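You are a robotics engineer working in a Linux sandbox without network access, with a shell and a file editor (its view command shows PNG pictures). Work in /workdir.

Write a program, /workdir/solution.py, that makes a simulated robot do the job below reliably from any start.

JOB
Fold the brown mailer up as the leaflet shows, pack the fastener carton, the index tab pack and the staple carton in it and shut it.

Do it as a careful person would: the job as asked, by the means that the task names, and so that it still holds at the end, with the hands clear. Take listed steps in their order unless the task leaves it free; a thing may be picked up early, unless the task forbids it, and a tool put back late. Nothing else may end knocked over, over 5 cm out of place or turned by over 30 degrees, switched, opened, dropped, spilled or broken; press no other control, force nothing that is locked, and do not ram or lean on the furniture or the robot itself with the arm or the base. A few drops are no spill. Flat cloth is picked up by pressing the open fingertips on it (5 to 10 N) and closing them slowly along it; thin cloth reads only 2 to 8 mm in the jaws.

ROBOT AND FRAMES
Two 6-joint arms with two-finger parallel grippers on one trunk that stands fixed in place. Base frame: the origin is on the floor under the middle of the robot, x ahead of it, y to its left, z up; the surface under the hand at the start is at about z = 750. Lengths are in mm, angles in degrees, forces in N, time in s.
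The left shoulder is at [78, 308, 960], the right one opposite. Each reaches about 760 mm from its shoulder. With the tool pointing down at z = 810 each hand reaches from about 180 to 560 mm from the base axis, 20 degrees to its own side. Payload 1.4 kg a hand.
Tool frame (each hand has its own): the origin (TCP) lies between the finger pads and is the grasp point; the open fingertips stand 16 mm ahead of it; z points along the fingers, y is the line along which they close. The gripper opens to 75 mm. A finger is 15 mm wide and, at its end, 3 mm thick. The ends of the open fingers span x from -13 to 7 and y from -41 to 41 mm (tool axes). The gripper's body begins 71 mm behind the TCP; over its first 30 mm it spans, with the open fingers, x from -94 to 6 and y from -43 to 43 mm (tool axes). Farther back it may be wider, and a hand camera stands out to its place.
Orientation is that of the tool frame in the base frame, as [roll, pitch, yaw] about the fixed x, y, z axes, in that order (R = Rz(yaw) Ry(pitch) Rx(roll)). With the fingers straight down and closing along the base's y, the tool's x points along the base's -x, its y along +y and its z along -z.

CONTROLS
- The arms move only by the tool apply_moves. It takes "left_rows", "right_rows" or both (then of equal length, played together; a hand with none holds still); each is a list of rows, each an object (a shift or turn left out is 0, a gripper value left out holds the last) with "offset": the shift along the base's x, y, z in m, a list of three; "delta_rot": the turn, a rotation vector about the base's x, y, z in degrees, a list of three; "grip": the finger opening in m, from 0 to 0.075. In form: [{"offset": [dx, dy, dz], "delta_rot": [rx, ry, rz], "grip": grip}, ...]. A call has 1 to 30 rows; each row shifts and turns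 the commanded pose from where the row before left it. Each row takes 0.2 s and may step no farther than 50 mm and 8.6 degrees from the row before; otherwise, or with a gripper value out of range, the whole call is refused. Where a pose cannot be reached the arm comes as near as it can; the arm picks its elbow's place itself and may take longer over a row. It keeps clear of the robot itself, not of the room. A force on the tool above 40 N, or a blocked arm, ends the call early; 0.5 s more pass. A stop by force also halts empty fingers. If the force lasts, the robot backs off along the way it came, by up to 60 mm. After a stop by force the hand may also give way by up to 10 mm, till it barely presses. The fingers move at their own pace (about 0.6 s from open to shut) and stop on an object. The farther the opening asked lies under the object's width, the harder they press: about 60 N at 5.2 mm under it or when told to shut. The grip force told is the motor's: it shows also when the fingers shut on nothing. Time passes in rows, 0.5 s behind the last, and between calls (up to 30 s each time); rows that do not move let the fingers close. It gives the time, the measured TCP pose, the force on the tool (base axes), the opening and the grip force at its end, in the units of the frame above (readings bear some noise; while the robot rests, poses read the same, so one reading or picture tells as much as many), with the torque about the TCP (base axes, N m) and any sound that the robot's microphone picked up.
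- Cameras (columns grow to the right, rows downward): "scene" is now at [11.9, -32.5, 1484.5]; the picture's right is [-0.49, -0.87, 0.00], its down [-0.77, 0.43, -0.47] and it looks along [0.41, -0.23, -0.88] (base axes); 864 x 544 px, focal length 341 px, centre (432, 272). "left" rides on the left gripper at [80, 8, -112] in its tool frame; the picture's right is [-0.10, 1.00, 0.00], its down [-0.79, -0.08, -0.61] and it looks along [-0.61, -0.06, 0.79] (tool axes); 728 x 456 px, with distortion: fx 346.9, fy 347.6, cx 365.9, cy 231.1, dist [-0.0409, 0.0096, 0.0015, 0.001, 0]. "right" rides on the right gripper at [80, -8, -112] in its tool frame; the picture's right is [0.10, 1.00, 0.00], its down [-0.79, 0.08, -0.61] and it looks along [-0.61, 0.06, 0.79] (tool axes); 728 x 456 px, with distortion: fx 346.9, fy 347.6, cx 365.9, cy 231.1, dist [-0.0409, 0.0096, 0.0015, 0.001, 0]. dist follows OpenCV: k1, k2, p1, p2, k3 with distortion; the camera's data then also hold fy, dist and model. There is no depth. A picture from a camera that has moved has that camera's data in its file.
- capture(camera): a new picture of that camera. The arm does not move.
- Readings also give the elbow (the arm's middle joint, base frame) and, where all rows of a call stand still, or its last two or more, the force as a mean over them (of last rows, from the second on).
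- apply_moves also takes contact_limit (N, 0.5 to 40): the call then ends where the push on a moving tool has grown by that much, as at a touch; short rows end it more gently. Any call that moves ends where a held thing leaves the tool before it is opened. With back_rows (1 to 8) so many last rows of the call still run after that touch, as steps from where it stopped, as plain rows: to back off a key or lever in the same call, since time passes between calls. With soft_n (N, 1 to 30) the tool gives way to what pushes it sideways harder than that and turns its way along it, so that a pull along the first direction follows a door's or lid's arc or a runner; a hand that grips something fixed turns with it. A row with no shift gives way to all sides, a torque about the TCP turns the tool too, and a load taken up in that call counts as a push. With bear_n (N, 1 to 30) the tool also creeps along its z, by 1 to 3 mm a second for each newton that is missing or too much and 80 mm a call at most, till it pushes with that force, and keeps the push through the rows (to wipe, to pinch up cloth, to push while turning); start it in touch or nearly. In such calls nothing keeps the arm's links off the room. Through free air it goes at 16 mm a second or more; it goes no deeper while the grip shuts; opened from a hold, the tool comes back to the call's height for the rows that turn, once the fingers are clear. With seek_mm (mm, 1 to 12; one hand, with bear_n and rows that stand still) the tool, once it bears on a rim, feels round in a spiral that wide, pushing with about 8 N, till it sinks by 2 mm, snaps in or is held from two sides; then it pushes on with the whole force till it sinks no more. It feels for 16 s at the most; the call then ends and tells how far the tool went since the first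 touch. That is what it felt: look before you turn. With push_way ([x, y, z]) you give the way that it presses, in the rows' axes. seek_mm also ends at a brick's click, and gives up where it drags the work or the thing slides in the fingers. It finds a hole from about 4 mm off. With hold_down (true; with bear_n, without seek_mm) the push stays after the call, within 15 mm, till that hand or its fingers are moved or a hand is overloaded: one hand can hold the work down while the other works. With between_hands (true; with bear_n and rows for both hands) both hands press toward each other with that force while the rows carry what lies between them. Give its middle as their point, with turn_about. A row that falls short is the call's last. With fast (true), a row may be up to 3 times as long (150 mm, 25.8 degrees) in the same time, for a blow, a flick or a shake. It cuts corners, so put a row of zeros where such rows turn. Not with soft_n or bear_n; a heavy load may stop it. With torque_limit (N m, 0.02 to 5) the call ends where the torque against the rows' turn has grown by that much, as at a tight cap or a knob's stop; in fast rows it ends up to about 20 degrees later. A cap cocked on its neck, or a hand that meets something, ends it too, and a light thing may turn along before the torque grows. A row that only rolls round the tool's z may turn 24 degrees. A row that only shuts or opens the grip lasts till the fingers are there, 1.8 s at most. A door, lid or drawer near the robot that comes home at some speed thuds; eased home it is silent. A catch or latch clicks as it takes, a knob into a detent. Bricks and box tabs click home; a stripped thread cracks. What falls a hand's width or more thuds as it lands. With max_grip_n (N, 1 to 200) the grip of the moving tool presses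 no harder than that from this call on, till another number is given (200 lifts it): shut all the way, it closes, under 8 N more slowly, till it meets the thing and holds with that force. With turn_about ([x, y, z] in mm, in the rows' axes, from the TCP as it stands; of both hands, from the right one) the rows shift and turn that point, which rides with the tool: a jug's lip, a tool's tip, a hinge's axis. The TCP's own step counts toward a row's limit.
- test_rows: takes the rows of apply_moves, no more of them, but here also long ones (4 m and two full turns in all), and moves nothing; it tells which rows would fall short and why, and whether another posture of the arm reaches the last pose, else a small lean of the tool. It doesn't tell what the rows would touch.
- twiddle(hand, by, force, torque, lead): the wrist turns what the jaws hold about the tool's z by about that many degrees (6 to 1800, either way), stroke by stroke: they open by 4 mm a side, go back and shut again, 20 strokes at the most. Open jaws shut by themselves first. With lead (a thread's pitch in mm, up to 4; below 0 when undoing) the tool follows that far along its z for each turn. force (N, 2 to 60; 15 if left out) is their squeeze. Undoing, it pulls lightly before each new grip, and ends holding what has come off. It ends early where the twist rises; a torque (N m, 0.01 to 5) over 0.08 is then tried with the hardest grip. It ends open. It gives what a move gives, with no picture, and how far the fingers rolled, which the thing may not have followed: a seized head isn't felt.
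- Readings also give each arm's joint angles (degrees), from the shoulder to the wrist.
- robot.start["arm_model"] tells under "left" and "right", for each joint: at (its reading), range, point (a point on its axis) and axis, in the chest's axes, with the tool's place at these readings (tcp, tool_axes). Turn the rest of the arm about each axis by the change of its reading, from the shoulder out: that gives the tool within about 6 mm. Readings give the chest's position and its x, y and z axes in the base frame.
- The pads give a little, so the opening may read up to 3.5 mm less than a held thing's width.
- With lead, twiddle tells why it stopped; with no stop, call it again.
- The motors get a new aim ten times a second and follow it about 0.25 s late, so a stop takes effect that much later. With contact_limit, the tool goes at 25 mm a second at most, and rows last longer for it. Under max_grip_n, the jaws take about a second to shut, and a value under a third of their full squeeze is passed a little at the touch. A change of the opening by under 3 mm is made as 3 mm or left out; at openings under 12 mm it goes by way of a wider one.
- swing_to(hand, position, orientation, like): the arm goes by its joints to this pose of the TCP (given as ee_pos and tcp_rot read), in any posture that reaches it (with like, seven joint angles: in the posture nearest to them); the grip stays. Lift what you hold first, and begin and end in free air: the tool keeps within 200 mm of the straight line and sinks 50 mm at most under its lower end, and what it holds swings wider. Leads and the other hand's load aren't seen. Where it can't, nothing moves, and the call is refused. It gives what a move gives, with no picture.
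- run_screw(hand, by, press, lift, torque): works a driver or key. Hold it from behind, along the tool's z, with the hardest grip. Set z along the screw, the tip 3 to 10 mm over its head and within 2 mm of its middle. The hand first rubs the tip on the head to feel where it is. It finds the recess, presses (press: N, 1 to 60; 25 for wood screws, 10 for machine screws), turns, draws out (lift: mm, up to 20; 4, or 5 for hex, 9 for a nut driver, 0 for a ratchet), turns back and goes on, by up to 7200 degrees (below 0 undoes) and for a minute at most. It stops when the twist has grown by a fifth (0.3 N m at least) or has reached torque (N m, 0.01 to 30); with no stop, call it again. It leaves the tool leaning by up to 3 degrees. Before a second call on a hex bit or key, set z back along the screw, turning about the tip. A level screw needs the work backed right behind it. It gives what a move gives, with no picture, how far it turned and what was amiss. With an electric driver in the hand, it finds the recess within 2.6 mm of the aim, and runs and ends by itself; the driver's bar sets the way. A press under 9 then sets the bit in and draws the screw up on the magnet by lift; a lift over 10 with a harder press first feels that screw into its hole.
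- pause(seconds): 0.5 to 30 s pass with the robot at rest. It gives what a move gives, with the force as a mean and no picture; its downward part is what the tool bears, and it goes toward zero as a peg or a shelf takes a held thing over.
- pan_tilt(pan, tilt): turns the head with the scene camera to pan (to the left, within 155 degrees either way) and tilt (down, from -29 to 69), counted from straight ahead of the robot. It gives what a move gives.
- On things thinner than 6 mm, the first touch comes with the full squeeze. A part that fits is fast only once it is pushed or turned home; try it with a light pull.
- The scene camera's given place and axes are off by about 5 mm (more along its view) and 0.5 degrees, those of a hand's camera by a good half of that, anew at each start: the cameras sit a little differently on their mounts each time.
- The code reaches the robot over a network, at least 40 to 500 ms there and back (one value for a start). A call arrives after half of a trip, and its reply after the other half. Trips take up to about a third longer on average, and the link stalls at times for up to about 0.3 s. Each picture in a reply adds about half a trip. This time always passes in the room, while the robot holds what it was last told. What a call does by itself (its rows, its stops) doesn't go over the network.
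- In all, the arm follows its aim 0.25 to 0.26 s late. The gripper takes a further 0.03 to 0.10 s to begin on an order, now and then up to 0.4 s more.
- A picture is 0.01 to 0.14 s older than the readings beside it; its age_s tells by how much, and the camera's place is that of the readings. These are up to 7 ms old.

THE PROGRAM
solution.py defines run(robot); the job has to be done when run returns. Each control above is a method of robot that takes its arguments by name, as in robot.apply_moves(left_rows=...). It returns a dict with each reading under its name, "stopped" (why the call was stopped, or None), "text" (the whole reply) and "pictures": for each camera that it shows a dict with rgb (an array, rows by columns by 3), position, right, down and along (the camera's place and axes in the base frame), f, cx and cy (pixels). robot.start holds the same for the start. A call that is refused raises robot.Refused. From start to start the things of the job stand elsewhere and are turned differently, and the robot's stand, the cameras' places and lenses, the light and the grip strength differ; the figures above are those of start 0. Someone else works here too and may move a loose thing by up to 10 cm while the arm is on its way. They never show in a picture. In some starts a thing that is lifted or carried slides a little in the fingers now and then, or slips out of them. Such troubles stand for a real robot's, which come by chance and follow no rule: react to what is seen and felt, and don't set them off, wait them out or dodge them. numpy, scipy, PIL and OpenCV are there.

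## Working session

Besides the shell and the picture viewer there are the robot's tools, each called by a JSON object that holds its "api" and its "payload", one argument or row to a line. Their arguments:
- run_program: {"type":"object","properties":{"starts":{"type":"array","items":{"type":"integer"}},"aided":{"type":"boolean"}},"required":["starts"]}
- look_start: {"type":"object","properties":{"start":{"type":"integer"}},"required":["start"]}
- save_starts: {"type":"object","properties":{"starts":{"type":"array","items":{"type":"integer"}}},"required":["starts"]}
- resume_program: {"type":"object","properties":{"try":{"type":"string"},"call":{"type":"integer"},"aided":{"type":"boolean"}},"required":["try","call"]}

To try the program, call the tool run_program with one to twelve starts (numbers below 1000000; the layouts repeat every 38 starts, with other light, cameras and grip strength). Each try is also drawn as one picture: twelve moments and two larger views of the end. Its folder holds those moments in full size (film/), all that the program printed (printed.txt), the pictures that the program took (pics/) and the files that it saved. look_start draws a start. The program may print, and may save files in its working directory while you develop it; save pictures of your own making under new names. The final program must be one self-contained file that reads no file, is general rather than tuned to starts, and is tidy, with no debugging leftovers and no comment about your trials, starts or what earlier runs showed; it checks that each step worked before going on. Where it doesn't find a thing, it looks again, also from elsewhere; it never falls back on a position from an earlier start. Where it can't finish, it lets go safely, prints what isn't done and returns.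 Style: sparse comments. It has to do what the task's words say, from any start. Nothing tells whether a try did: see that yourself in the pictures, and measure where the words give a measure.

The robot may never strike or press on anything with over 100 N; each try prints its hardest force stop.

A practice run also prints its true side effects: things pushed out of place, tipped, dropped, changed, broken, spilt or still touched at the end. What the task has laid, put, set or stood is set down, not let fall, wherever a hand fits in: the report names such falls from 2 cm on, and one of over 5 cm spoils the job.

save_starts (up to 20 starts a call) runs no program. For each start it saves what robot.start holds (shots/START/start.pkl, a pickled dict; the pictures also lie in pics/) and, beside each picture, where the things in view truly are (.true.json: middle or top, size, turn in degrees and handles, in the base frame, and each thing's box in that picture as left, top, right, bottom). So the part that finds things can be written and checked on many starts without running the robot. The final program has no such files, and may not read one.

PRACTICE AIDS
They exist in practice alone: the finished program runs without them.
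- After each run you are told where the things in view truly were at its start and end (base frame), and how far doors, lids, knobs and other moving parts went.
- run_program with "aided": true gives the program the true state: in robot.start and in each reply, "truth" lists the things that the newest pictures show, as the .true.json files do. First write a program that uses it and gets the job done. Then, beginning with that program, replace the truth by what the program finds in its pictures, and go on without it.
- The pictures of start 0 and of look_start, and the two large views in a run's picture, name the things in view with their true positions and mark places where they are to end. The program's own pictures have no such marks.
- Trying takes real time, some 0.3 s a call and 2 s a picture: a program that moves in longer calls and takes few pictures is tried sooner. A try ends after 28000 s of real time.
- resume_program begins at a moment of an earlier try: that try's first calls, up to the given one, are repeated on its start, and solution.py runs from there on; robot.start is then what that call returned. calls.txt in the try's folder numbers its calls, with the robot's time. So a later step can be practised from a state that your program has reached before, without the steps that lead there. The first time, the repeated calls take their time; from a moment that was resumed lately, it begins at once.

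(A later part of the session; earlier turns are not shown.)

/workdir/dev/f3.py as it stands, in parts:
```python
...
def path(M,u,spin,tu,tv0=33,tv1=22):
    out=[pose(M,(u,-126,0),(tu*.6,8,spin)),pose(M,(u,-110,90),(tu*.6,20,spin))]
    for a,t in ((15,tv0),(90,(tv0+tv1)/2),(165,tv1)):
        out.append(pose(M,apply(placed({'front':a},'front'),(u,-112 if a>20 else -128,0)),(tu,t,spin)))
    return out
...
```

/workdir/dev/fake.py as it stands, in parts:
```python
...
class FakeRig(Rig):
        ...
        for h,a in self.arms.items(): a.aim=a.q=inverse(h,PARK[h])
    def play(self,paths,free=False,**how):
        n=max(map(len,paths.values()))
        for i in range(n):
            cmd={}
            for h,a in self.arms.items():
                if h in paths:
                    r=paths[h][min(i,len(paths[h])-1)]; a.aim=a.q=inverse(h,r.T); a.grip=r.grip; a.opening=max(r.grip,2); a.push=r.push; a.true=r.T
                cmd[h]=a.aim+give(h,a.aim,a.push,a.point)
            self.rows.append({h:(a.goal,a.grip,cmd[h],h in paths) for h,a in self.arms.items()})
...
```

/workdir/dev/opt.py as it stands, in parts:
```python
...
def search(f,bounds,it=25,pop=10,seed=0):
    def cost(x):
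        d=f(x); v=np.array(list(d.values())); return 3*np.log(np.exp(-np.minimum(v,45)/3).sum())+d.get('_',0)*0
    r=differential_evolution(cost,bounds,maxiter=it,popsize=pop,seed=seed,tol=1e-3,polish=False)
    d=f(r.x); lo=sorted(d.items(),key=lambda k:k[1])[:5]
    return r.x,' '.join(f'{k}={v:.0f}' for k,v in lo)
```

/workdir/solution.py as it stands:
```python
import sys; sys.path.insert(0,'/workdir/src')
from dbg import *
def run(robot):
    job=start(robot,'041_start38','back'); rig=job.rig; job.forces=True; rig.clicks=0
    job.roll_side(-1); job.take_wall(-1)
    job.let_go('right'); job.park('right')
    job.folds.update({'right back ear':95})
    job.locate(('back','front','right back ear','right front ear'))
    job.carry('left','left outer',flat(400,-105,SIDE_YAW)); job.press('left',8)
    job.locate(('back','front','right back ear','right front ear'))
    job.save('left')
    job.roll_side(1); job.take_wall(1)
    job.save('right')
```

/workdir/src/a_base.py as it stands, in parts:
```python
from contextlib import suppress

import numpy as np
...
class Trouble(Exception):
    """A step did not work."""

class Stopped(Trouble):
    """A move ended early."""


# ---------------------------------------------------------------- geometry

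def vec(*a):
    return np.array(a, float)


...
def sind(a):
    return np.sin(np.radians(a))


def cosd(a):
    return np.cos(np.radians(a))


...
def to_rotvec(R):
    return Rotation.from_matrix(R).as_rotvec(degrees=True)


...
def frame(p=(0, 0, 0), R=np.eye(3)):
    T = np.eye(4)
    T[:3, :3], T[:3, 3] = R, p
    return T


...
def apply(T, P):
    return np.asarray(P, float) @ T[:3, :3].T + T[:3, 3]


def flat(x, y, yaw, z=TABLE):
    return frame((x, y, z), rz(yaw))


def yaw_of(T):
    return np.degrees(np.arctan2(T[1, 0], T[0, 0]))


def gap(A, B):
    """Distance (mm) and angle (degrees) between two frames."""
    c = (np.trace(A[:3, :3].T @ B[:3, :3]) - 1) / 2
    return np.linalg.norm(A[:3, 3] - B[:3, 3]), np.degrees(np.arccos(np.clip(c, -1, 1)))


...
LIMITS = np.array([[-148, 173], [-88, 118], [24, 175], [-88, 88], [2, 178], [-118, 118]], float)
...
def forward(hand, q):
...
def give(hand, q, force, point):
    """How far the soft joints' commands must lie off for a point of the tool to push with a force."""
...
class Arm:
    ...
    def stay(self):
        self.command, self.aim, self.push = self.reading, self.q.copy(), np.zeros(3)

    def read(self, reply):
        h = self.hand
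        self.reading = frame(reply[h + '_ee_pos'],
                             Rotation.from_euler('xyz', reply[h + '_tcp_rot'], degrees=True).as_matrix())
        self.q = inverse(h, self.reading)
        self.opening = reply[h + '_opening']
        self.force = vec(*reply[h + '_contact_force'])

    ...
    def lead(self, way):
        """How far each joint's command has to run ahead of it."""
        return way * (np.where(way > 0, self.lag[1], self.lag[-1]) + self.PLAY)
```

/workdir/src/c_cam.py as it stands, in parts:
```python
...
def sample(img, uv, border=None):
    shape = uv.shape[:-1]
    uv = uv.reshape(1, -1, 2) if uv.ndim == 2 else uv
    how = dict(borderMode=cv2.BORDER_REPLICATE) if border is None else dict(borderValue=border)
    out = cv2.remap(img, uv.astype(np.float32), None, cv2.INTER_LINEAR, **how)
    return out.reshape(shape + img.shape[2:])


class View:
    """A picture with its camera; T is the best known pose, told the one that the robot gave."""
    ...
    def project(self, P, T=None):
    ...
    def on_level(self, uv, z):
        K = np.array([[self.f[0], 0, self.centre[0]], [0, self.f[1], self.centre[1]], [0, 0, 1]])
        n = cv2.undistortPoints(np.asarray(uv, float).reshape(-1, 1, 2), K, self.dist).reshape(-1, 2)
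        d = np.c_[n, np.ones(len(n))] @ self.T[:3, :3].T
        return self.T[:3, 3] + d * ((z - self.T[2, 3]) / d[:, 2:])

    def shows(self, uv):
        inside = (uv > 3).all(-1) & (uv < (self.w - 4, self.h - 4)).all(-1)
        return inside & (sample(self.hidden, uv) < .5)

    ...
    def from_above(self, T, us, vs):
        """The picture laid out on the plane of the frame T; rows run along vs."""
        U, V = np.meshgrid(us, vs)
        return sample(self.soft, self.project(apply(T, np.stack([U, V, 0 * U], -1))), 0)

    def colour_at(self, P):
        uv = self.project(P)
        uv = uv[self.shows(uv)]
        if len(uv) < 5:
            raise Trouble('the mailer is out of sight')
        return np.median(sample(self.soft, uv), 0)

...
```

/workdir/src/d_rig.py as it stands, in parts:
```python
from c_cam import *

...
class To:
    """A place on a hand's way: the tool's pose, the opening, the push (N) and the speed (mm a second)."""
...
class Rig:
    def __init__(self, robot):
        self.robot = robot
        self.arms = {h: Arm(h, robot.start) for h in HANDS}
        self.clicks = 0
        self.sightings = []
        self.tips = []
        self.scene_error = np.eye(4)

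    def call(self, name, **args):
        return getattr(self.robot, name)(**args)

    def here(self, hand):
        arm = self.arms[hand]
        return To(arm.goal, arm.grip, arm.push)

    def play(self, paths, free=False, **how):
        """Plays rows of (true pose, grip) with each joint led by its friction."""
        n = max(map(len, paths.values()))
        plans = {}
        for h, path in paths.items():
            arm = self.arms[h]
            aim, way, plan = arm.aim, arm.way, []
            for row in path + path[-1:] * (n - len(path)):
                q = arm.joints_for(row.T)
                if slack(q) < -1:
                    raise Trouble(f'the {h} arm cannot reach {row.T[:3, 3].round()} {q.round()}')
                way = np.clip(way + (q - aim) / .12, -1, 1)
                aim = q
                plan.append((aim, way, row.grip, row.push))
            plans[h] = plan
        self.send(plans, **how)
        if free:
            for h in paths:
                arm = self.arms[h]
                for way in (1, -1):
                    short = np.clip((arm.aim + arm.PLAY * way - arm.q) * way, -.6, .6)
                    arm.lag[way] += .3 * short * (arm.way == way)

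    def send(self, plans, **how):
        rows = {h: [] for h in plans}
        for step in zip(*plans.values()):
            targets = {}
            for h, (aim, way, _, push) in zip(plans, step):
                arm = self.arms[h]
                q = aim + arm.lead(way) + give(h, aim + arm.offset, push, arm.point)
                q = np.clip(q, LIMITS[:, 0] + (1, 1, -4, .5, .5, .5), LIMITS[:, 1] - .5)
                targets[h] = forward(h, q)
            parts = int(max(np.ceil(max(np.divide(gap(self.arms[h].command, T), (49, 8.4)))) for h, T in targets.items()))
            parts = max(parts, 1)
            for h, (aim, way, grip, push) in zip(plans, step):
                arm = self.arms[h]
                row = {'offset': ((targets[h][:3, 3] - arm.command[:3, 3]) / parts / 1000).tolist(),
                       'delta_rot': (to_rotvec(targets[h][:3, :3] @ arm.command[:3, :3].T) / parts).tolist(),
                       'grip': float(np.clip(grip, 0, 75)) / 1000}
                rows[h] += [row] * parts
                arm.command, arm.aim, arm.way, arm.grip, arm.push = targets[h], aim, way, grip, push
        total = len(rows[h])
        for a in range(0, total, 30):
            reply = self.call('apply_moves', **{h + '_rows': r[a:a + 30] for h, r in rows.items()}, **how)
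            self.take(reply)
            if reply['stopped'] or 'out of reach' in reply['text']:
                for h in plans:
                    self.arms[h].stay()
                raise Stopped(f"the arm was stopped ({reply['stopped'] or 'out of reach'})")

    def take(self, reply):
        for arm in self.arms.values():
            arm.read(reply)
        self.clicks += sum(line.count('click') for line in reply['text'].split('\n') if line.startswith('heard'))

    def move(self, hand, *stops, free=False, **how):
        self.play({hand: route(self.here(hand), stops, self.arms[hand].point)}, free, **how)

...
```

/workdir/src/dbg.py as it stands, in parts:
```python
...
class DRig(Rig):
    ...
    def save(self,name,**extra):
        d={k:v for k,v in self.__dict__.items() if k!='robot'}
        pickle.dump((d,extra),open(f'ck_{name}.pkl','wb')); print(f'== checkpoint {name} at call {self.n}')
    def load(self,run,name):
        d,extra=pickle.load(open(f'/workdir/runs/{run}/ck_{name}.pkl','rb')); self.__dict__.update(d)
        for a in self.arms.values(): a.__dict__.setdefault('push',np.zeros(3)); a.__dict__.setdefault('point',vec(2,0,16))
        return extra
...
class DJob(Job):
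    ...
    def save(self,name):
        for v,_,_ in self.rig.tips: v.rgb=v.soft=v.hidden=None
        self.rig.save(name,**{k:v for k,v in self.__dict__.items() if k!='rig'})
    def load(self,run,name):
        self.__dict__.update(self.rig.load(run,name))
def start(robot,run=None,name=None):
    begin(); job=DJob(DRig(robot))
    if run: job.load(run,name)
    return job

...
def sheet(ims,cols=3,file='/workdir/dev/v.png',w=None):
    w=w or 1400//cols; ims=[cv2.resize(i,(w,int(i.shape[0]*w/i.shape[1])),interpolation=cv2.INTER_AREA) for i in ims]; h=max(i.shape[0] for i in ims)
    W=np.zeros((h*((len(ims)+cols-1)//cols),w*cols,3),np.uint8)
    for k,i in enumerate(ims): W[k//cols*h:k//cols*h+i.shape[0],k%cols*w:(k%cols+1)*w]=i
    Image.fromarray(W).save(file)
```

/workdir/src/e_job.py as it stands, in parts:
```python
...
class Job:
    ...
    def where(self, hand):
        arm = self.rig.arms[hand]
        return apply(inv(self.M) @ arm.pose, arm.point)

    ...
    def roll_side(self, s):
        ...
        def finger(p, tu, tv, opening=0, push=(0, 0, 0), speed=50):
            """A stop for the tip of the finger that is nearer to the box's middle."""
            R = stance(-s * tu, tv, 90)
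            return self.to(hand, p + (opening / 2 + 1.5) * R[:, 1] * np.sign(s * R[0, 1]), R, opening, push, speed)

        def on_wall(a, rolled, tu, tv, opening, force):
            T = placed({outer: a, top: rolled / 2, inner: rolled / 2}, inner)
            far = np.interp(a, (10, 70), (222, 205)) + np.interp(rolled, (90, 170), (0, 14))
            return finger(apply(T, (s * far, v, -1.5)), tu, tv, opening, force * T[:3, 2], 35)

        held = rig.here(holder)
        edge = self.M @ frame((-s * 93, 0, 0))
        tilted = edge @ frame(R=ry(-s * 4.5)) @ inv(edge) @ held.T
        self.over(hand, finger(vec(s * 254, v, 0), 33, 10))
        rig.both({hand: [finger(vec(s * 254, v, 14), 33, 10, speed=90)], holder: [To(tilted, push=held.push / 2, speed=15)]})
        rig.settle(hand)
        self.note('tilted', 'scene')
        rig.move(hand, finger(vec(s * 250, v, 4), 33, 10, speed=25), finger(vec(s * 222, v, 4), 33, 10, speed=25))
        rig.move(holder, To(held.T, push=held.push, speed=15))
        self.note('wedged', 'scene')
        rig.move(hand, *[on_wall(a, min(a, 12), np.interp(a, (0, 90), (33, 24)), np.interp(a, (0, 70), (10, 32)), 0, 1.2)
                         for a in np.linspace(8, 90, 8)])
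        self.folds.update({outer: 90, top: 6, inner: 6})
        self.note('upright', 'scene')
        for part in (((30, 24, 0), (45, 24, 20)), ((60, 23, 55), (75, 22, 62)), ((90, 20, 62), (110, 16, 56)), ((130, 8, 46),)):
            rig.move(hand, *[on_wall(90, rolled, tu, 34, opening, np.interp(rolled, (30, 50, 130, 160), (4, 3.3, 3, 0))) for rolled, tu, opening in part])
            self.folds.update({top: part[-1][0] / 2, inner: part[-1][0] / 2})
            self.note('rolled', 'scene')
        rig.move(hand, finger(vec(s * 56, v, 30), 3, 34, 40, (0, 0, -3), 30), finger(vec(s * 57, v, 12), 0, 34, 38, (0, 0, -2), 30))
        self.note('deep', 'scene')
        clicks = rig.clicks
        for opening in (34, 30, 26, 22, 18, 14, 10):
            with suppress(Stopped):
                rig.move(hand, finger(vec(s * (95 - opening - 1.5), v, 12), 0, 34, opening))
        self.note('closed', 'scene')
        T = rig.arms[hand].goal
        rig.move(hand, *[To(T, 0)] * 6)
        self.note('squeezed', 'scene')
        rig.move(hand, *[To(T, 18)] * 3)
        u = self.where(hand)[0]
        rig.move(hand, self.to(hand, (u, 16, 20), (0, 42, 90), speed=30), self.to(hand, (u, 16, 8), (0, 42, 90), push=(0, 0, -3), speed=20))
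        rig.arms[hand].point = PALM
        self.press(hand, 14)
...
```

```bash
cd /workdir; python - <<'E'
p='src/d_rig.py'; s=open(p).read()
a=s.index("    def send(self"); b=s.index("    def take(self")
s=s[:a]+'''    def send(self, plans):
        """Plays steps of (joints, way, grip, push); where a thing merely slips from the jaws, it goes on."""
        rows, steps = {h: [] for h in plans}, []
        for k, step in enumerate(zip(*plans.values())):
            targets = {}
            for h, (aim, way, _, push) in zip(plans, step):
                arm = self.arms[h]
                q = aim + arm.lead(way) + give(h, aim + arm.offset, push, arm.point)
                q = np.clip(q, LIMITS[:, 0] + (1, 1, -4, .5, .5, .5), LIMITS[:, 1] - .5)
                targets[h] = forward(h, q)
            parts = int(max(np.ceil(max(np.divide(gap(self.arms[h].command, T), (49, 8.4)))) for h, T in targets.items()))
            parts = max(parts, 1)
            steps += [k] * parts
            for h, (aim, way, grip, push) in zip(plans, step):
                arm = self.arms[h]
                row = {'offset': ((targets[h][:3, 3] - arm.command[:3, 3]) / parts / 1000).tolist(),
                       'delta_rot': (to_rotvec(targets[h][:3, :3] @ arm.command[:3, :3].T) / parts).tolist(),
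                       'grip': float(np.clip(grip, 0, 75)) / 1000}
                rows[h] += [row] * parts
                arm.command, arm.aim, arm.way, arm.grip, arm.push = targets[h], aim, way, grip, push
        for a in range(0, len(steps), 30):
            reply = self.call('apply_moves', **{h + '_rows': r[a:a + 30] for h, r in rows.items()}, max_grip_n=self.squeeze)
            self.take(reply)
            why = reply['stopped']
            slipped = why and re.search(r'row (\\d+).*left the tool', why)
            if slipped:
                k = steps[a + int(slipped[1]) - 1]
                for arm in self.arms.values():
                    arm.command = arm.reading
                still = {h: [(arm.aim, arm.way, arm.grip, arm.push)] * (steps[-1] + 1) for h, arm in self.arms.items()}
                return self.send({h: plan[k:] for h, plan in {**still, **plans}.items()})
            if why:
                for arm in self.arms.values():
                    arm.stay()
            if why or 'out of reach' in reply['text']:
                raise Trouble(f"the arm was stopped ({why or 'out of reach'})")

'''+s[b:]
s=s.replace(", **how)",")").replace("self.clicks = 0","self.clicks = 0\n        self.squeeze = 200")
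s=s.replace("from c_cam import *","from c_cam import *")
open(p,'w').write(s)
p='src/a_base.py'; s=open(p).read()
s=s.replace("from contextlib import suppress\n","import re\n").replace('''

class Stopped(Trouble):
    """A move ended early."""
''','')
open(p,'w').write(s)
p='src/e_job.py'; s=open(p).read()
s=s.replace('''        for opening in (34, 30, 26, 22, 18, 14, 10):
            with suppress(Stopped):
                rig.move(hand, finger(vec(s * (95 - opening - 1.5), v, 12), 0, 34, opening))
''','''        rig.move(hand, *[finger(vec(s * (95 - opening - 1.5), v, 12), 0, 34, opening) for opening in (34, 30, 26, 22, 18, 14, 10)])
''')
s=s.replace('''        held = rig.here(holder)
        edge''','''        held, before = rig.here(holder), self.where(holder)
        edge''')
s=s.replace('''        rig.move(holder, To(held.T, push=held.push, speed=15))
''','''        rig.move(holder, To(held.T, push=held.push, speed=15))
        self.M = self.M @ frame((self.where(holder) - before) * (1, 1, 0))
''')
open(p,'w').write(s)
E
grep -n "how" src/d_rig.py; sed -i 's/rig.clicks=0/rig.clicks=0; rig.squeeze=200/' solution.py; sed -i 's/def play(self,paths,free=False,\*\*how)/def play(self,paths,free=False)/' dev/fake.py
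```

```text
(no output)
```

{"api": "resume_program", "payload": {
  "try": "041_start38",
  "call": 219,
  "aided": true
}}

```text
start 38: the program ran to its end; ended at 656 s after 75 calls; force stops 0; side effects: mailer right side is still touched; mailer right inner is still touched; mailer left side is still touched; mailer left inner is still touched; picture: runs/047_start38/film.png
truly, at the start (base frame, mm): brown mailer middle [455.0, -299.0, 751.0], turned -12.0 degrees; fastener carton middle [379.0, 147.0, 766.0], turned -94.0 degrees; brown mailer inside top [456.0, -295.0, 753.0], turned -12.0 degrees; index tab pack middle [464.0, 147.0, 766.0], turned -90.0 degrees; staple carton middle [549.0, 147.0, 766.0], turned -87.0 degrees; brown mailer left outer wall middle [330.0, -272.0, 751.0], turned to -0.0 degrees (shut 90.0, open 0.0); brown mailer left wall top middle [293.0, -264.0, 751.0], turned to -0.0 degrees (shut 90.0, open 0.0); brown mailer left back ear middle [362.0, -186.0, 751.0], turned to 0.0 degrees (shut 90.0, open 0.0); brown mailer left inner wall middle [257.0, -255.0, 751.0], turned to -0.0 degrees (shut 90.0, open 0.0); brown mailer left front ear middle [323.0, -363.0, 751.0], turned to -0.0 degrees (shut 90.0, open 0.0); brown mailer left lid wing middle [390.0, -98.0, 751.0], turned to 0.0 degrees (shut 90.0, open 0.0); brown mailer back wall middle [475.0, -209.0, 751.0], turned to -0.0 degrees (shut 90.0, open 0.0); brown mailer front wall middle [435.0, -389.0, 751.0], turned to 0.0 degrees (shut 90.0, open 0.0); brown mailer lid middle [495.0, -121.0, 751.0], turned to 0.0 degrees (shut 90.0, open 0.0); brown mailer right back ear middle [588.0, -236.0, 751.0], turned to 0.0 degrees (shut 90.0, open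 0.0); brown mailer right outer wall middle [580.0, -327.0, 751.0], turned to -0.0 degrees (shut 90.0, open 0.0)
truly, at the end (base frame, mm): brown mailer middle [405.0, -107.0, 752.0], turned -93.0 degrees; fastener carton middle [379.0, 147.0, 766.0], turned -94.0 degrees; brown mailer inside top [409.0, -107.0, 753.0], turned -93.0 degrees; index tab pack middle [464.0, 147.0, 766.0], turned -90.0 degrees; staple carton middle [549.0, 147.0, 766.0], turned -87.0 degrees; brown mailer left inner wall middle [409.0, -20.0, 786.0], turned to 90.1 degrees (shut 90.0, open 0.0); brown mailer right inner wall middle [401.0, -194.0, 787.0], turned to 90.5 degrees (shut 90.0, open 0.0); brown mailer right outer wall middle [401.0, -200.0, 786.0], turned to 89.8 degrees (shut 90.0, open 0.0); brown mailer left wall top middle [409.0, -17.0, 820.0], turned to 90.4 degrees (shut 90.0, open 0.0); brown mailer right wall top middle [401.0, -197.0, 821.0], turned to 90.0 degrees (shut 90.0, open 0.0); brown mailer right front ear middle [370.0, -195.0, 784.0], turned to 89.5 degrees (shut 90.0, open 0.0); brown mailer right lid wing middle [460.0, -217.0, 877.0], turned to 0.0 degrees (shut 90.0, open 0.0); brown mailer left lid wing middle [471.0, -2.0, 876.0], turned to 0.1 degrees (shut 90.0, open 0.0); brown mailer back wall middle [463.0, -110.0, 786.0], turned to 89.0 degrees (shut 90.0, open 0.0); brown mailer front wall middle [348.0, -104.0, 786.0], turned to 90.8 degrees (shut 90.0, open 0.0); brown mailer lid middle [465.0, -110.0, 877.0], turned to -0.8 degrees (shut 90.0, open 0.0)
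truly, parts that move: brown mailer left outer wall turns from 90 (shut) to 0 (open) degrees: -0 at the start, -1.6 to 90.4 on the way, 89.6 at the end; brown mailer left wall top turns from 90 (shut) to 0 (open) degrees: -0 at the start, -0.2 to 98 on the way, 90.4 at the end; brown mailer left back ear turns from 90 (shut) to 0 (open) degrees: 0 at the start, 0 to 94.5 on the way, 94.5 at the end; brown mailer left inner wall turns from 90 (shut) to 0 (open) degrees: -0 at the start, -0.1 to 105.7 on the way, 90.1 at the end; brown mailer left front ear turns from 90 (shut) to 0 (open) degrees: -0 at the start, -0 to 93.6 on the way, 93.6 at the end; brown mailer left lid wing turns from 90 (shut) to 0 (open) degrees: 0 at the start, 0 to 0.1 on the way, 0.1 at the end; brown mailer back wall turns from 90 (shut) to 0 (open) degrees: -0 at the start, -0 to 89 on the way, 89 at the end; brown mailer front wall turns from 90 (shut) to 0 (open) degrees: 0 at the start, 0 to 91.4 on the way, 90.8 at the end
```

```bash
cd /workdir; W=230 dev/o 60 | tail -n +8
```

```text
#240 564s deep: M=409,-233,751 -88 t0 F=91.1 B=88.8 rfe=95.6 rbe=98.3 lo=89.3 ro=0.5 lt=98.0 li=54.3 L=-1.2  L[-77.    1.7  17. ]o38 F[-6.6 -2.2  3. ] R[87.  32.2 38.4]o2 F[ 2.6 -0.2  6.1]
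   !! 241 stopped in row 7 (left hand): the held thing left the tool; the commanded pose is now the measured one
#243 569s closed: M=409,-234,751 -88 t0 F=91.1 B=88.7 rfe=95.5 rbe=98.7 lo=89.8 ro=0.4 li=103.0 L=-1.1  L[-89.2  -0.5   9.8]o10 F[ 2.6  1.6 -0.9] R[87.6 32.3 38.8]o2 F[3.2 0.7 5.1]
#245 571s squeezed: M=409,-233,752 -88 t0 F=91.1 B=88.7 rfe=95.5 rbe=98.6 lo=89.8 ro=0.4 L=-1.1  L[-89.6  -0.3   9.8]o9 F[4.4 1.4 0.3] R[87.5 32.2 38.7]o2 F[ 1.3 -0.1  7.6]
   !! 247 heard: click, click
#249 578s pressed 2: M=409,-233,752 -88 t0 F=91.1 B=88.7 rfe=95.5 rbe=98.5 lo=90.4 ro=0.4 L=-1.1  L[-90.2 -44.9  73.8]o19 F[ 0.3 -1.3 19.5] R[87.6 32.1 38.6]o2 F[1.6 2.5 3.1]
#253 584s wall: M=409,-233,752 -88 t0 F=91.1 B=88.8 rfe=95.5 rbe=98.7 lo=89.6 ro=0.4 L=-1.1  L[-89.2   5.7  26.5]o9 F[-0.1 -0.7  0.8] R[87.4 32.1 38.6]o2 F[ 1.3 -0.6  7.9]
#257 593s located [ 399.4 -236. ] -89.5 back=89.4(16/46) front=88.8(80/99) right back ear=90.0(12/37) right front ear=96.3(22/23) [284 551]: M=408,-234,753 -88 t0 F=91.0 B=88.8 rfe=95.5 rbe=93.6 lo=89.7 ro=0.4 L=-1.1  L[-90.6   6.
#260 598s located [ 399.1 -115.1] -92.7 back=89.0(29/63) front=88.9(83/99) right back ear=88.3(13/33) right front ear=95.8(17/25) [285 489]: M=405,-114,756 -93 t3 F=91.0 B=88.8 rfe=95.5 rbe=93.6 lo=89.7 ro=0.3 lt=90.1 L=-1.1  L[-9
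== checkpoint left at call 260
#266 607s tilted: M=406,-112,762 -93 t7 F=91.0 B=88.8 rbe=93.6 lo=89.7 ro=0.3 lt=90.1 li=90.3 L=-1.1  L[-94.7   4.6  23.5]o9 F[3.7 1.5 3. ] R[255.9   0.7  14.3]o0 F[ 1.3 -0.3 -1. ]
#269 612s wedged: M=406,-112,756 -93 t3 F=91.0 B=88.8 rfe=95.5 rbe=93.6 lo=90.0 ro=5.6 lt=90.2 rt=2.8 li=90.3 ri=2.4 L=-1.1  L[-91.3   3.5  22.3]o9 F[-2.8 -1.8  8.1] R[228.9  -3.    1.9]o0 F[ 2.6  2.7 -1.3]
#272 621s upright: M=405,-111,755 -93 t2 F=91.0 B=88.8 rfe=95.5 rbe=93.6 lo=90.0 ro=90.4 lt=90.3 rt=5.6 ri=4.9 L=-1.1  L[-91.7   3.3  22.3]o9 F[-1.4 -0.8  8.6] R[ 87.   -0.6 116.6]o0 F[ 1.9  0.2 -1.8]
#274 623s rolled: M=405,-111,754 -93 t1 F=91.0 B=88.8 rfe=95.5 rbe=93.6 lo=89.6 ro=90.4 lt=89.9 rt=35.6 ri=13.6 L=-1.1  L[-91.8   3.2  22.3]o9 F[0.1 0.  7.4] R[72.5 -3.1 99.7]o20 F[0.7 0.2 5.1]
#276 625s rolled: M=404,-110,753 -93 t1 F=91.0 B=88.8 rfe=95.5 rbe=93.6 lo=89.6 ro=90.4 lt=89.9 rt=63.2 ri=12.7 L=-1.1  L[-91.9   3.2  22.3]o9 F[-0.4 -0.7  8.1] R[80.3 -1.6 75.5]o62 F[-0.2  1.5  4. ]
#278 627s rolled: M=404,-110,753 -93 t1 F=91.0 B=88.8 rfe=95.4 rbe=93.6 lo=89.6 ro=88.5 lt=89.9 rt=98.3 ri=13.5 L=-1.1  L[-91.9   3.2  22.3]o9 F[-0.3 -0.1  7.6] R[78.9 -4.5 53.2]o56 F[-0.2 -0.8  3.5]
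#280 629s rolled: M=404,-110,753 -93 t1 F=91.0 B=88.8 rfe=92.8 rbe=91.5 lo=89.6 ro=88.7 lt=89.8 rt=98.1 ri=31.8 L=-1.1  L[-92.    3.2  22.3]o9 F[-1.  -0.8  8.8] R[77.  -3.1 43.2]o46 F[-0.3 -1.7  2.4]
#282 632s deep: M=404,-109,752 -93 t0 F=91.0 B=88.8 rfe=90.3 rbe=90.2 ro=89.1 lt=89.9 rt=97.9 ri=58.4 L=-1.1  L[-93.    3.4  22.5]o9 F[-0.8 -0.8  8.3] R[78.3 -3.1 11.3]o37 F[ 2.  -1.8  2.3]
#284 635s closed: M=405,-107,752 -93 t0 F=91.0 B=88.8 rfe=89.6 rbe=89.6 ro=89.9 lt=90.4 rt=69.2 ri=109.6 L=-1.1  L[-95.1   3.6  22.7]o9 F[-1.2 -0.7 10.1] R[88.8 -1.2 12.7]o9 F[-3.4  2.5 -2.7]
#286 642s squeezed: M=405,-107,752 -93 t0 F=90.9 B=88.2 rfe=89.6 rbe=89.5 ro=89.9 lt=90.4 rt=73.2 ri=107.0 L=-0.8  L[-95.    3.7  22.7]o9 F[-1.4 -1.7  8.4] R[89.  -1.2 13.6]o9 F[-3.1  2.6  0. ]
   !! 288 heard: click, click
#290 648s pressed 2: M=405,-107,751 -93 t0 F=90.9 B=88.7 rfe=90.0 rbe=90.0 ro=90.3 lt=90.2 rt=90.2 ri=90.2 L=-0.8  L[-94.9   4.   22.5]o9 F[0.4 1.  7. ] R[ 87.8 -46.   76.1]o18 F[ 0.6 -6.4 26.7]
#294 655s wall: M=405,-107,752 -93 t0 F=90.8 B=89.0 rfe=89.5 rbe=89.5 ro=89.8 lt=90.4 rt=90.0 ri=90.5 L=-0.8  L[-95.3   3.9  22.6]o9 F[-0.5 -0.7  9.8] R[88.4  7.1 27. ]o9 F[-0.4  0.4  0. ]
== checkpoint right at call 294
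```

```bash
cd /workdir; ls runs/047_start38/*.jpg | tail -2; python - <<'E'
from PIL import Image
import glob
f=sorted(glob.glob('/workdir/runs/047_start38/v_*wall_scene.jpg'))[-1]
Image.open(f).resize((1296,816),Image.LANCZOS).save('/workdir/dev/v.png')
E
ls shots | wc -l; python -c "
import json;print(json.dumps(json.load(open('/workdir/shots/0/pics/000_scene.true.json')))[:1500])"
```

```text
runs/047_start38/v_290_pressed_scene.jpg
runs/047_start38/v_294_wall_scene.jpg
38
{"time_s": 0.0, "things": [{"name": "brown mailer", "centre": [455.0, -299.0, 751.0], "size": [186.0, 115.0, 3.0], "yaw": -12.0, "tilt": 0, "foot_top_z": [750.0, 753.0], "box": [409, 200, 473, 267]}, {"name": "fastener carton", "centre": [379.0, 147.0, 766.0], "size": [100.0, 42.0, 17.0], "yaw": -94.0, "tilt": 0, "foot_top_z": [758.0, 775.0], "box": [255, 318, 307, 356]}, {"name": "brown mailer inside", "top": [456.0, -295.0, 753.0], "size": [142.0, 88.0], "yaw": -12.0}, {"name": "index tab pack", "centre": [464.0, 147.0, 766.0], "size": [85.0, 45.0, 16.0], "yaw": -90.0, "tilt": 0, "foot_top_z": [758.0, 774.0], "box": [247, 288, 292, 323]}, {"name": "staple carton", "centre": [549.0, 147.0, 766.0], "size": [65.0, 38.0, 16.0], "yaw": -87.0, "tilt": 0, "foot_top_z": [758.0, 774.0], "box": [242, 264, 276, 291]}, {"name": "brown mailer left back ear", "centre": [362.0, -186.0, 751.0], "handles": [[342.0, -185.0, 751.0]], "moves": "turns", "axis": [0.22, 0.98, 0.0], "pivot": [388.0, -189.0, 751.0], "now": 0.0, "shut_open": [90.0, 0.0], "box": [403, 267, 433, 290]}, {"name": "brown mailer left outer wall", "centre": [330.0, -272.0, 751.0], "moves": "turns", "axis": [0.22, 0.98, 0.0], "pivot": [364.0, -279.0, 751.0], "now": -0.0, "shut_open": [90.0, 0.0], "box": [429, 255, 483, 292]}, {"name": "brown mailer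 left lid wing", "centre": [390.0, -98.0, 751.0], "handles": [[366.0, -81.0, 751.0]], "moves": "turns", "axis": [0.22, 0.98, 0.0], "pivot": [414.0, -105.0, 751.0], "now": 0.0, "sh
```

View /workdir/dev/v.png

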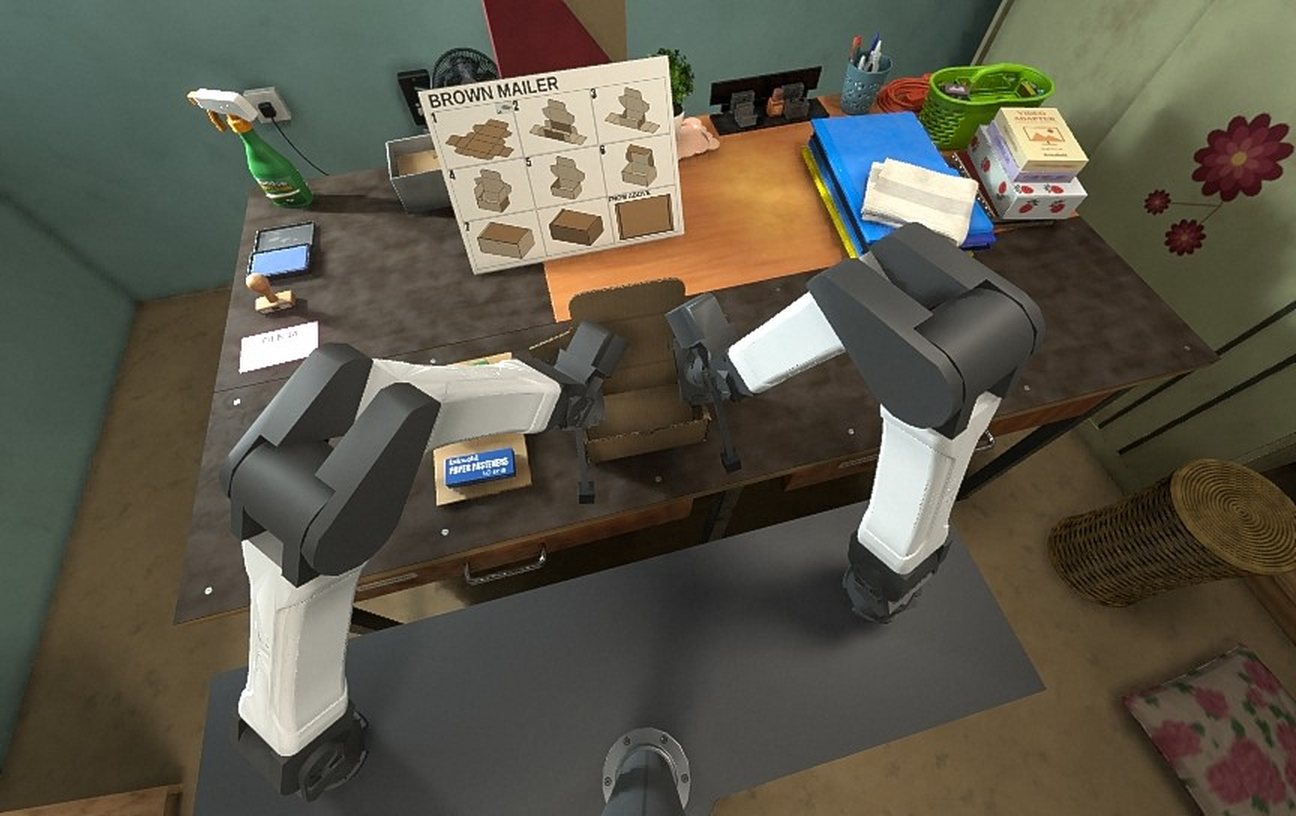

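```bash
cd /workdir; cat > dev/c1.py <<'E'
import sys; sys.path.insert(0,'/workdir/src')
from dbg import *
import json
ims=[]
for k in range(38):
    st=pickle.load(open(f'/workdir/shots/{k}/start.pkl','rb')); v=View('scene',st['pictures']['scene'])
    th={t['name']:t for t in json.load(open(f'/workdir/shots/{k}/pics/000_scene.true.json'))['things']}
    c=[th[n]['centre'][:2]+[th[n]['yaw']] for n in ('fastener carton','index tab pack','staple carton') if n in th]
    if k<38: print(k,[[round(x) for x in a] for a in c],end=' | ')
    if k%2: continue
    top=v.from_above(flat(0,0,90,774),np.arange(480,-40,-2.),-np.arange(740,200,-2.))
    ims.append(top.astype(np.uint8))
sheet(ims,7,w=200)
E
python dev/c1.py
```

```text
0 [[379, 147, -94], [464, 147, -90], [549, 147, -87]] | 1 [[305, 196, -94], [390, 196, -91], [475, 195, -87]] | 2 [[440, 90, -93], [525, 90, -90], [610, 90, -87]] | 3 [[390, 90, -93], [475, 90, -90], [560, 90, -87]] | 4 [[340, 90, -93], [425, 90, -90], [510, 90, -87]] | 5 [[340, 290, -93], [425, 290, -90], [510, 290, -87]] | 6 [[390, 190, -93], [475, 190, -90], [560, 190, -87]] | 7 [[340, 140, -93], [425, 140, -90], [510, 140, -87]] | 8 [[440, 190, -93], [525, 190, -90], [610, 190, -87]] | 9 [[446, 197, -95], [531, 195, -91], [615, 193, -88]] | 10 [[339, 251, -95], [424, 249, -91], [509, 247, -88]] | 11 [[390, 290, -93], [475, 290, -90], [560, 290, -87]] | 12 [[340, 190, -93], [425, 190, -90], [510, 190, -87]] | 13 [[348, 295, -94], [433, 294, -90], [518, 294, -87]] | 14 [[340, 90, -93], [425, 90, -90], [510, 90, -87]] | 15 [[290, 140, -93], [375, 140, -90], [460, 140, -87]] | 16 [[340, 240, -93], [425, 240, -90], [510, 240, -87]] | 17 [[340, 290, -93], [425, 290, -90], [510, 290, -87]] | 18 [[290, 190, -93], [375, 190, -90], [460, 190, -87]] | 19 [[390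, 190, -93], [475, 190, -90], [560, 190, -87]] | 20 [[358, 103, -94], [443, 102, -90], [528, 101, -87]] | 21 [[390, 240, -93], [475, 240, -90], [560, 240, -87]] | 22 [[337, 100, -93], [422, 100, -90], [507, 101, -86]] | 23 [[395, 196, -95], [480, 194, -91], [565, 192, -88]] | 24 [[370, 152, -93], [455, 152, -90], [540, 153, -86]] | 25 [[313, 197, -93], [398, 197, -90], [483, 197, -87]] | 26 [[327, 245, -91], [412, 248, -88], [497, 251, -85]] | 27 [[340, 90, -93], [425, 90, -90], [510, 90, -87]] | 28 [[340, 140, -93], [425, 140, -90], [510, 140, -87]] | 29 [[451, 200, -96], [536, 197, -92], [621, 193, -89]] | 30 [[340, 140, -93], [425, 140, -90], [510, 140, -87]] | 31 [[340, 240, -93], [425, 240, -90], [510, 240, -87]] | 32 [[340, 140, -93], [425, 140, -90], [510, 140, -87]] | 33 [[440, 140, -93], [525, 140, -90], [610, 140, -87]] | 34 [[390, 190, -93], [475, 190, -90], [560, 190, -87]] | 35 [[390, 290, -93], [475, 290, -90], [560, 290, -87]] | 36 [[350, 98, -92], [435, 100, -89], [520, 102, -85]] | 37 [[423, 101, -94], [508, 100, -90], [593, 100, -87]] | 
```

View /workdir/dev/v.png

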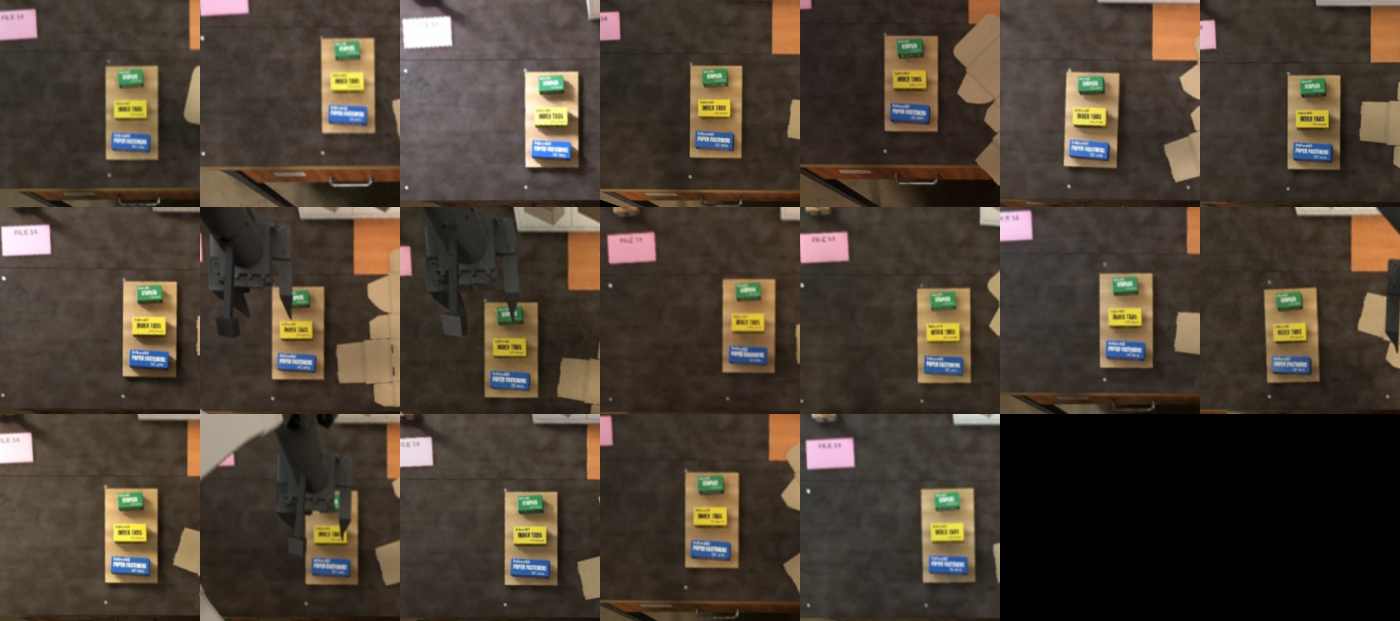

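```bash
cd /workdir; cat > dev/c2.py <<'E'
import sys; sys.path.insert(0,'/workdir/src')
from dbg import *
import json
R={}
for k in range(38):
    st=pickle.load(open(f'/workdir/shots/{k}/start.pkl','rb')); v=View('scene',st['pictures']['scene'])
    th={t['name']:t for t in json.load(open(f'/workdir/shots/{k}/pics/000_scene.true.json'))['things']}
    m=th['brown mailer']; card=v.colour_at(apply(flat(*m['centre'][:2],m['yaw']),BLANK_FACE))
    for n in ('fastener carton','index tab pack','staple carton','board'):
        t=th[n if n!='board' else 'fastener carton']; L,W,H=t['size']
        P=np.array([(a*L/2*.85,b*W/2*.8,0) for a in np.linspace(-1,1,15) for b in np.linspace(-1,1,7)])
        if n=='board': P=np.array([(a*L/2,b,-16) for a in np.linspace(-1,1,15) for b in (-30,40)])
        px=sample(v.soft,v.project(apply(flat(*t['centre'][:2],t['yaw'],774),P)))
        d=np.log(px+6)-np.log(card+6); a=d[:,0]-d[:,1]; b=d[:,1]-d[:,2]; mag=np.hypot(a,b); i=mag>=np.percentile(mag,60)
        R.setdefault(n,[]).append((np.median(a[i]),np.median(b[i]),np.median(d[i].mean(1))))
np.set_printoptions(precision=2)
for n,r in R.items(): print(n); print(np.percentile(r,[0,10,50,90,100],axis=0).T)
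E
python dev/c2.py
```

```text
fastener carton
[[-0.83 -0.77 -0.6  -0.39 -0.29]
 [-0.84 -0.81 -0.7  -0.46 -0.36]
 [-0.64 -0.49 -0.34  0.56  0.83]]
index tab pack
[[-0.1  -0.09 -0.04  0.09  0.12]
 [ 0.33  0.55  0.85  1.02  1.15]
 [-0.73 -0.27 -0.02  0.93  1.17]]
staple carton
[[-0.89 -0.78 -0.7  -0.3  -0.01]
 [-0.08  0.06  0.17  0.39  0.47]
 [-0.65 -0.46 -0.34  0.5   0.78]]
board
[[-0.34 -0.14  0.08  0.21  0.24]
 [-0.53 -0.36  0.11  0.33  0.37]
 [-0.81 -0.43 -0.24  0.49  0.97]]
```

```bash
cd /workdir; cat >> src/c_cam.py <<'E'


# ---------------------------------------------------------------- the goods

# Size, range of hues (degrees) and least saturation.
GOODS = {'fastener carton': ((100, 42, 17), (195, 245), .4),
         'index tab pack': ((85, 45, 16), (47, 72), .5),
         'staple carton': ((65, 38, 16), (95, 175), .3)}
BOARD = 8
COMPASS = np.array([(cosd(a), sind(a)) for a in range(0, 360, 10)])


def corners(size):
    return np.array([(a * size[0] / 2, b * size[1] / 2, c * size[2]) for a in (-1, 1) for b in (-1, 1) for c in (0, 1)])


def find_carton(view, name, levels, near=None):
    """The frame of a lying carton's underside, by the outline of its colour; None where it doesn't show."""
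    size, (low, high), least = GOODS[name]
    hsv = cv2.cvtColor(view.soft / 255, cv2.COLOR_RGB2HSV)
    mask = (hsv[..., 0] > low) & (hsv[..., 0] < high) & (hsv[..., 1] > least) & (hsv[..., 2] > .1) & (view.hidden < .5)
    mask = cv2.morphologyEx(mask.astype(np.uint8), cv2.MORPH_OPEN, np.ones((2, 2), np.uint8))
    bridge = 3 if view.name == 'scene' else 7
    count, labels = cv2.connectedComponents(cv2.dilate(mask, np.ones((bridge, bridge), np.uint8)))
    best = (2.5, None)
    for k in np.flatnonzero(np.bincount(labels[mask > 0], minlength=count) > 40):
        hull = cv2.convexHull(np.argwhere((labels == k) & (mask > 0))[:, ::-1].astype(np.float32))[:, 0] - .5
        centre, (a, b), turn = cv2.minAreaRect(view.on_level(hull, levels[0] + size[2])[:, :2].astype(np.float32))
        if not (.6 < max(a, b) / size[0] < 1.5 and .5 < min(a, b) / size[1] < 2):
            continue
        if near is not None and np.linalg.norm(centre - near[0]) > near[1]:
            continue
        farthest = hull[(hull @ COMPASS.T).argmax(0)]
        free = view.shows(farthest + 3 * COMPASS)
        extent = (farthest * COMPASS).sum(1) + .5
        pixel = np.linalg.norm(view.T[:3, 3] - (*centre, levels[0])) / view.f[0]
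        for z in levels:
            def miss(x):
                return ((view.project(apply(flat(*x, z), corners(size))) @ COMPASS.T).max(0) - extent)[free]

            if free.sum() > 20:
                fit = least_squares(miss, (*centre, turn + 90 * (b > a)), loss='soft_l1', f_scale=.7)
                misfit = np.abs(fit.fun).mean() * min(pixel, 1.2)
                if misfit < best[0]:
                    best = (misfit, flat(*fit.x, z))
    return best[1]
E
cat > dev/c3.py <<'E'
import sys; sys.path.insert(0,'/workdir/src')
from dbg import *
import json
for k in range(38):
    st=pickle.load(open(f'/workdir/shots/{k}/start.pkl','rb')); v=View('scene',st['pictures']['scene'])
    th={t['name']:t for t in json.load(open(f'/workdir/shots/{k}/pics/000_scene.true.json'))['things']}
    s=''; e0=None
    for n in GOODS:
        T=find_carton(v,n,(758,),(vec(430,130),450)); t=th[n]
        if T is None: s+='   none'; continue
        e=T[:2,3]-t['centre'][:2]
        if e0 is None: e0=e; s+=f' {e.round().astype(int)}'
        else: s+=f' {(e-e0).round().astype(int)}'
        s+=f'{(yaw_of(T)-t["yaw"]+90)%180-90:.0f}'
    print(k,s,end=' |')
    if k%3==2: print()
E
python dev/c3.py
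```

```text
0  [-6 -6]-3 [1 1]-2 [-1  1]5 |1    none [-4  0]-2   none |2  [4 6]-4 [3 1]-1 [2 2]2 |
3  [12  2]-5 [2 0]-3 [4 0]-1 |4  [12 -3]-2   none [4 0]-8 |5    none [ 1 -4]-7   none |
6    none   none   none |7  [-3 -1]-3 [ 0 -1]-1 [ 0 -1]-4 |8  [10  6]-2   none [4 0]-6 |
9    none   none [ 2 -6]-7 |10  [13 -1]-4 [3 0]-4 [ 3 -1]1 |11    none   none   none |
12  [ 7 -1]-3 [2 1]1 [2 0]-2 |13  [-5 14]-0 [3 3]-3 [4 1]-6 |14  [6 3]-4 [2 0]-4   none |
15  [6 1]-1 [2 0]-1   none |16    none   none   none |17  [ 2 -6]-3 [0 1]-2   none |
18  [0 5]-2 [3 1]-3 [3 1]-7 |19  [ 2 -1]-2 [0 0]-2 [ 0 -2]-5 |20    none   none   none |
21  [ 4 -9]-2   none   none |22  [-6  7]-1 [1 1]-3 [1 0]-2 |23    none   none   none |
24  [0 3]-4 [2 1]-1 [ 2 -1]-1 |25  [ 0 -2]-1 [1 1]-3   none |26    none   none   none |
27  [-3 -4]-0 [1 0]1 [-1  1]-2 |28  [8 2]-3 [1 1]-3   none |29  [2 2]-4   none [3 0]-1 |
30    none   none   none |31  [-7 -3]-4   none   none |32  [2 2]-1 [1 0]-3 [ 0 -1]-6 |
33  [7 7]-2 [2 1]-5 [-1  0]-8 |34  [-1  4]-3 [2 0]-6 [4 0]3 |35    none   none   none |
36  [-1 -3]-3 [0 0]-0 [-1  0]3 |37  [-12   1]-2 [-5 -1]-0 [-2 -2]-2 |
```

```bash
cd /workdir; cat > dev/c4.py <<'E'
import sys; sys.path.insert(0,'/workdir/src')
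from dbg import *
import json
ims=[];ms=[]
for k in (4,6,8,14,20,28,30):
    st=pickle.load(open(f'/workdir/shots/{k}/start.pkl','rb')); v=View('scene',st['pictures']['scene'])
    th={t['name']:t for t in json.load(open(f'/workdir/shots/{k}/pics/000_scene.true.json'))['things']}
    c=v.project(vec(*th['index tab pack']['centre'])).astype(int); sl=np.s_[max(c[1]-60,0):c[1]+70,max(c[0]-50,0):c[0]+50]
    hsv=cv2.cvtColor(v.soft/255,cv2.COLOR_RGB2HSV); m=np.zeros_like(v.rgb)
    for i,(n,(size,(lo,hi),least)) in enumerate(GOODS.items()): m[...,[2,0,1][i]]=255*((hsv[...,0]>lo)&(hsv[...,0]<hi)&(hsv[...,1]>least))
    ims.append(cv2.resize(v.rgb[sl],None,fx=2,fy=2)); ms.append(cv2.resize(m[sl],None,fx=2,fy=2,interpolation=0))
sheet(ims+ms,7,w=200)
E
python dev/c4.py
```

```text
(no output)
```

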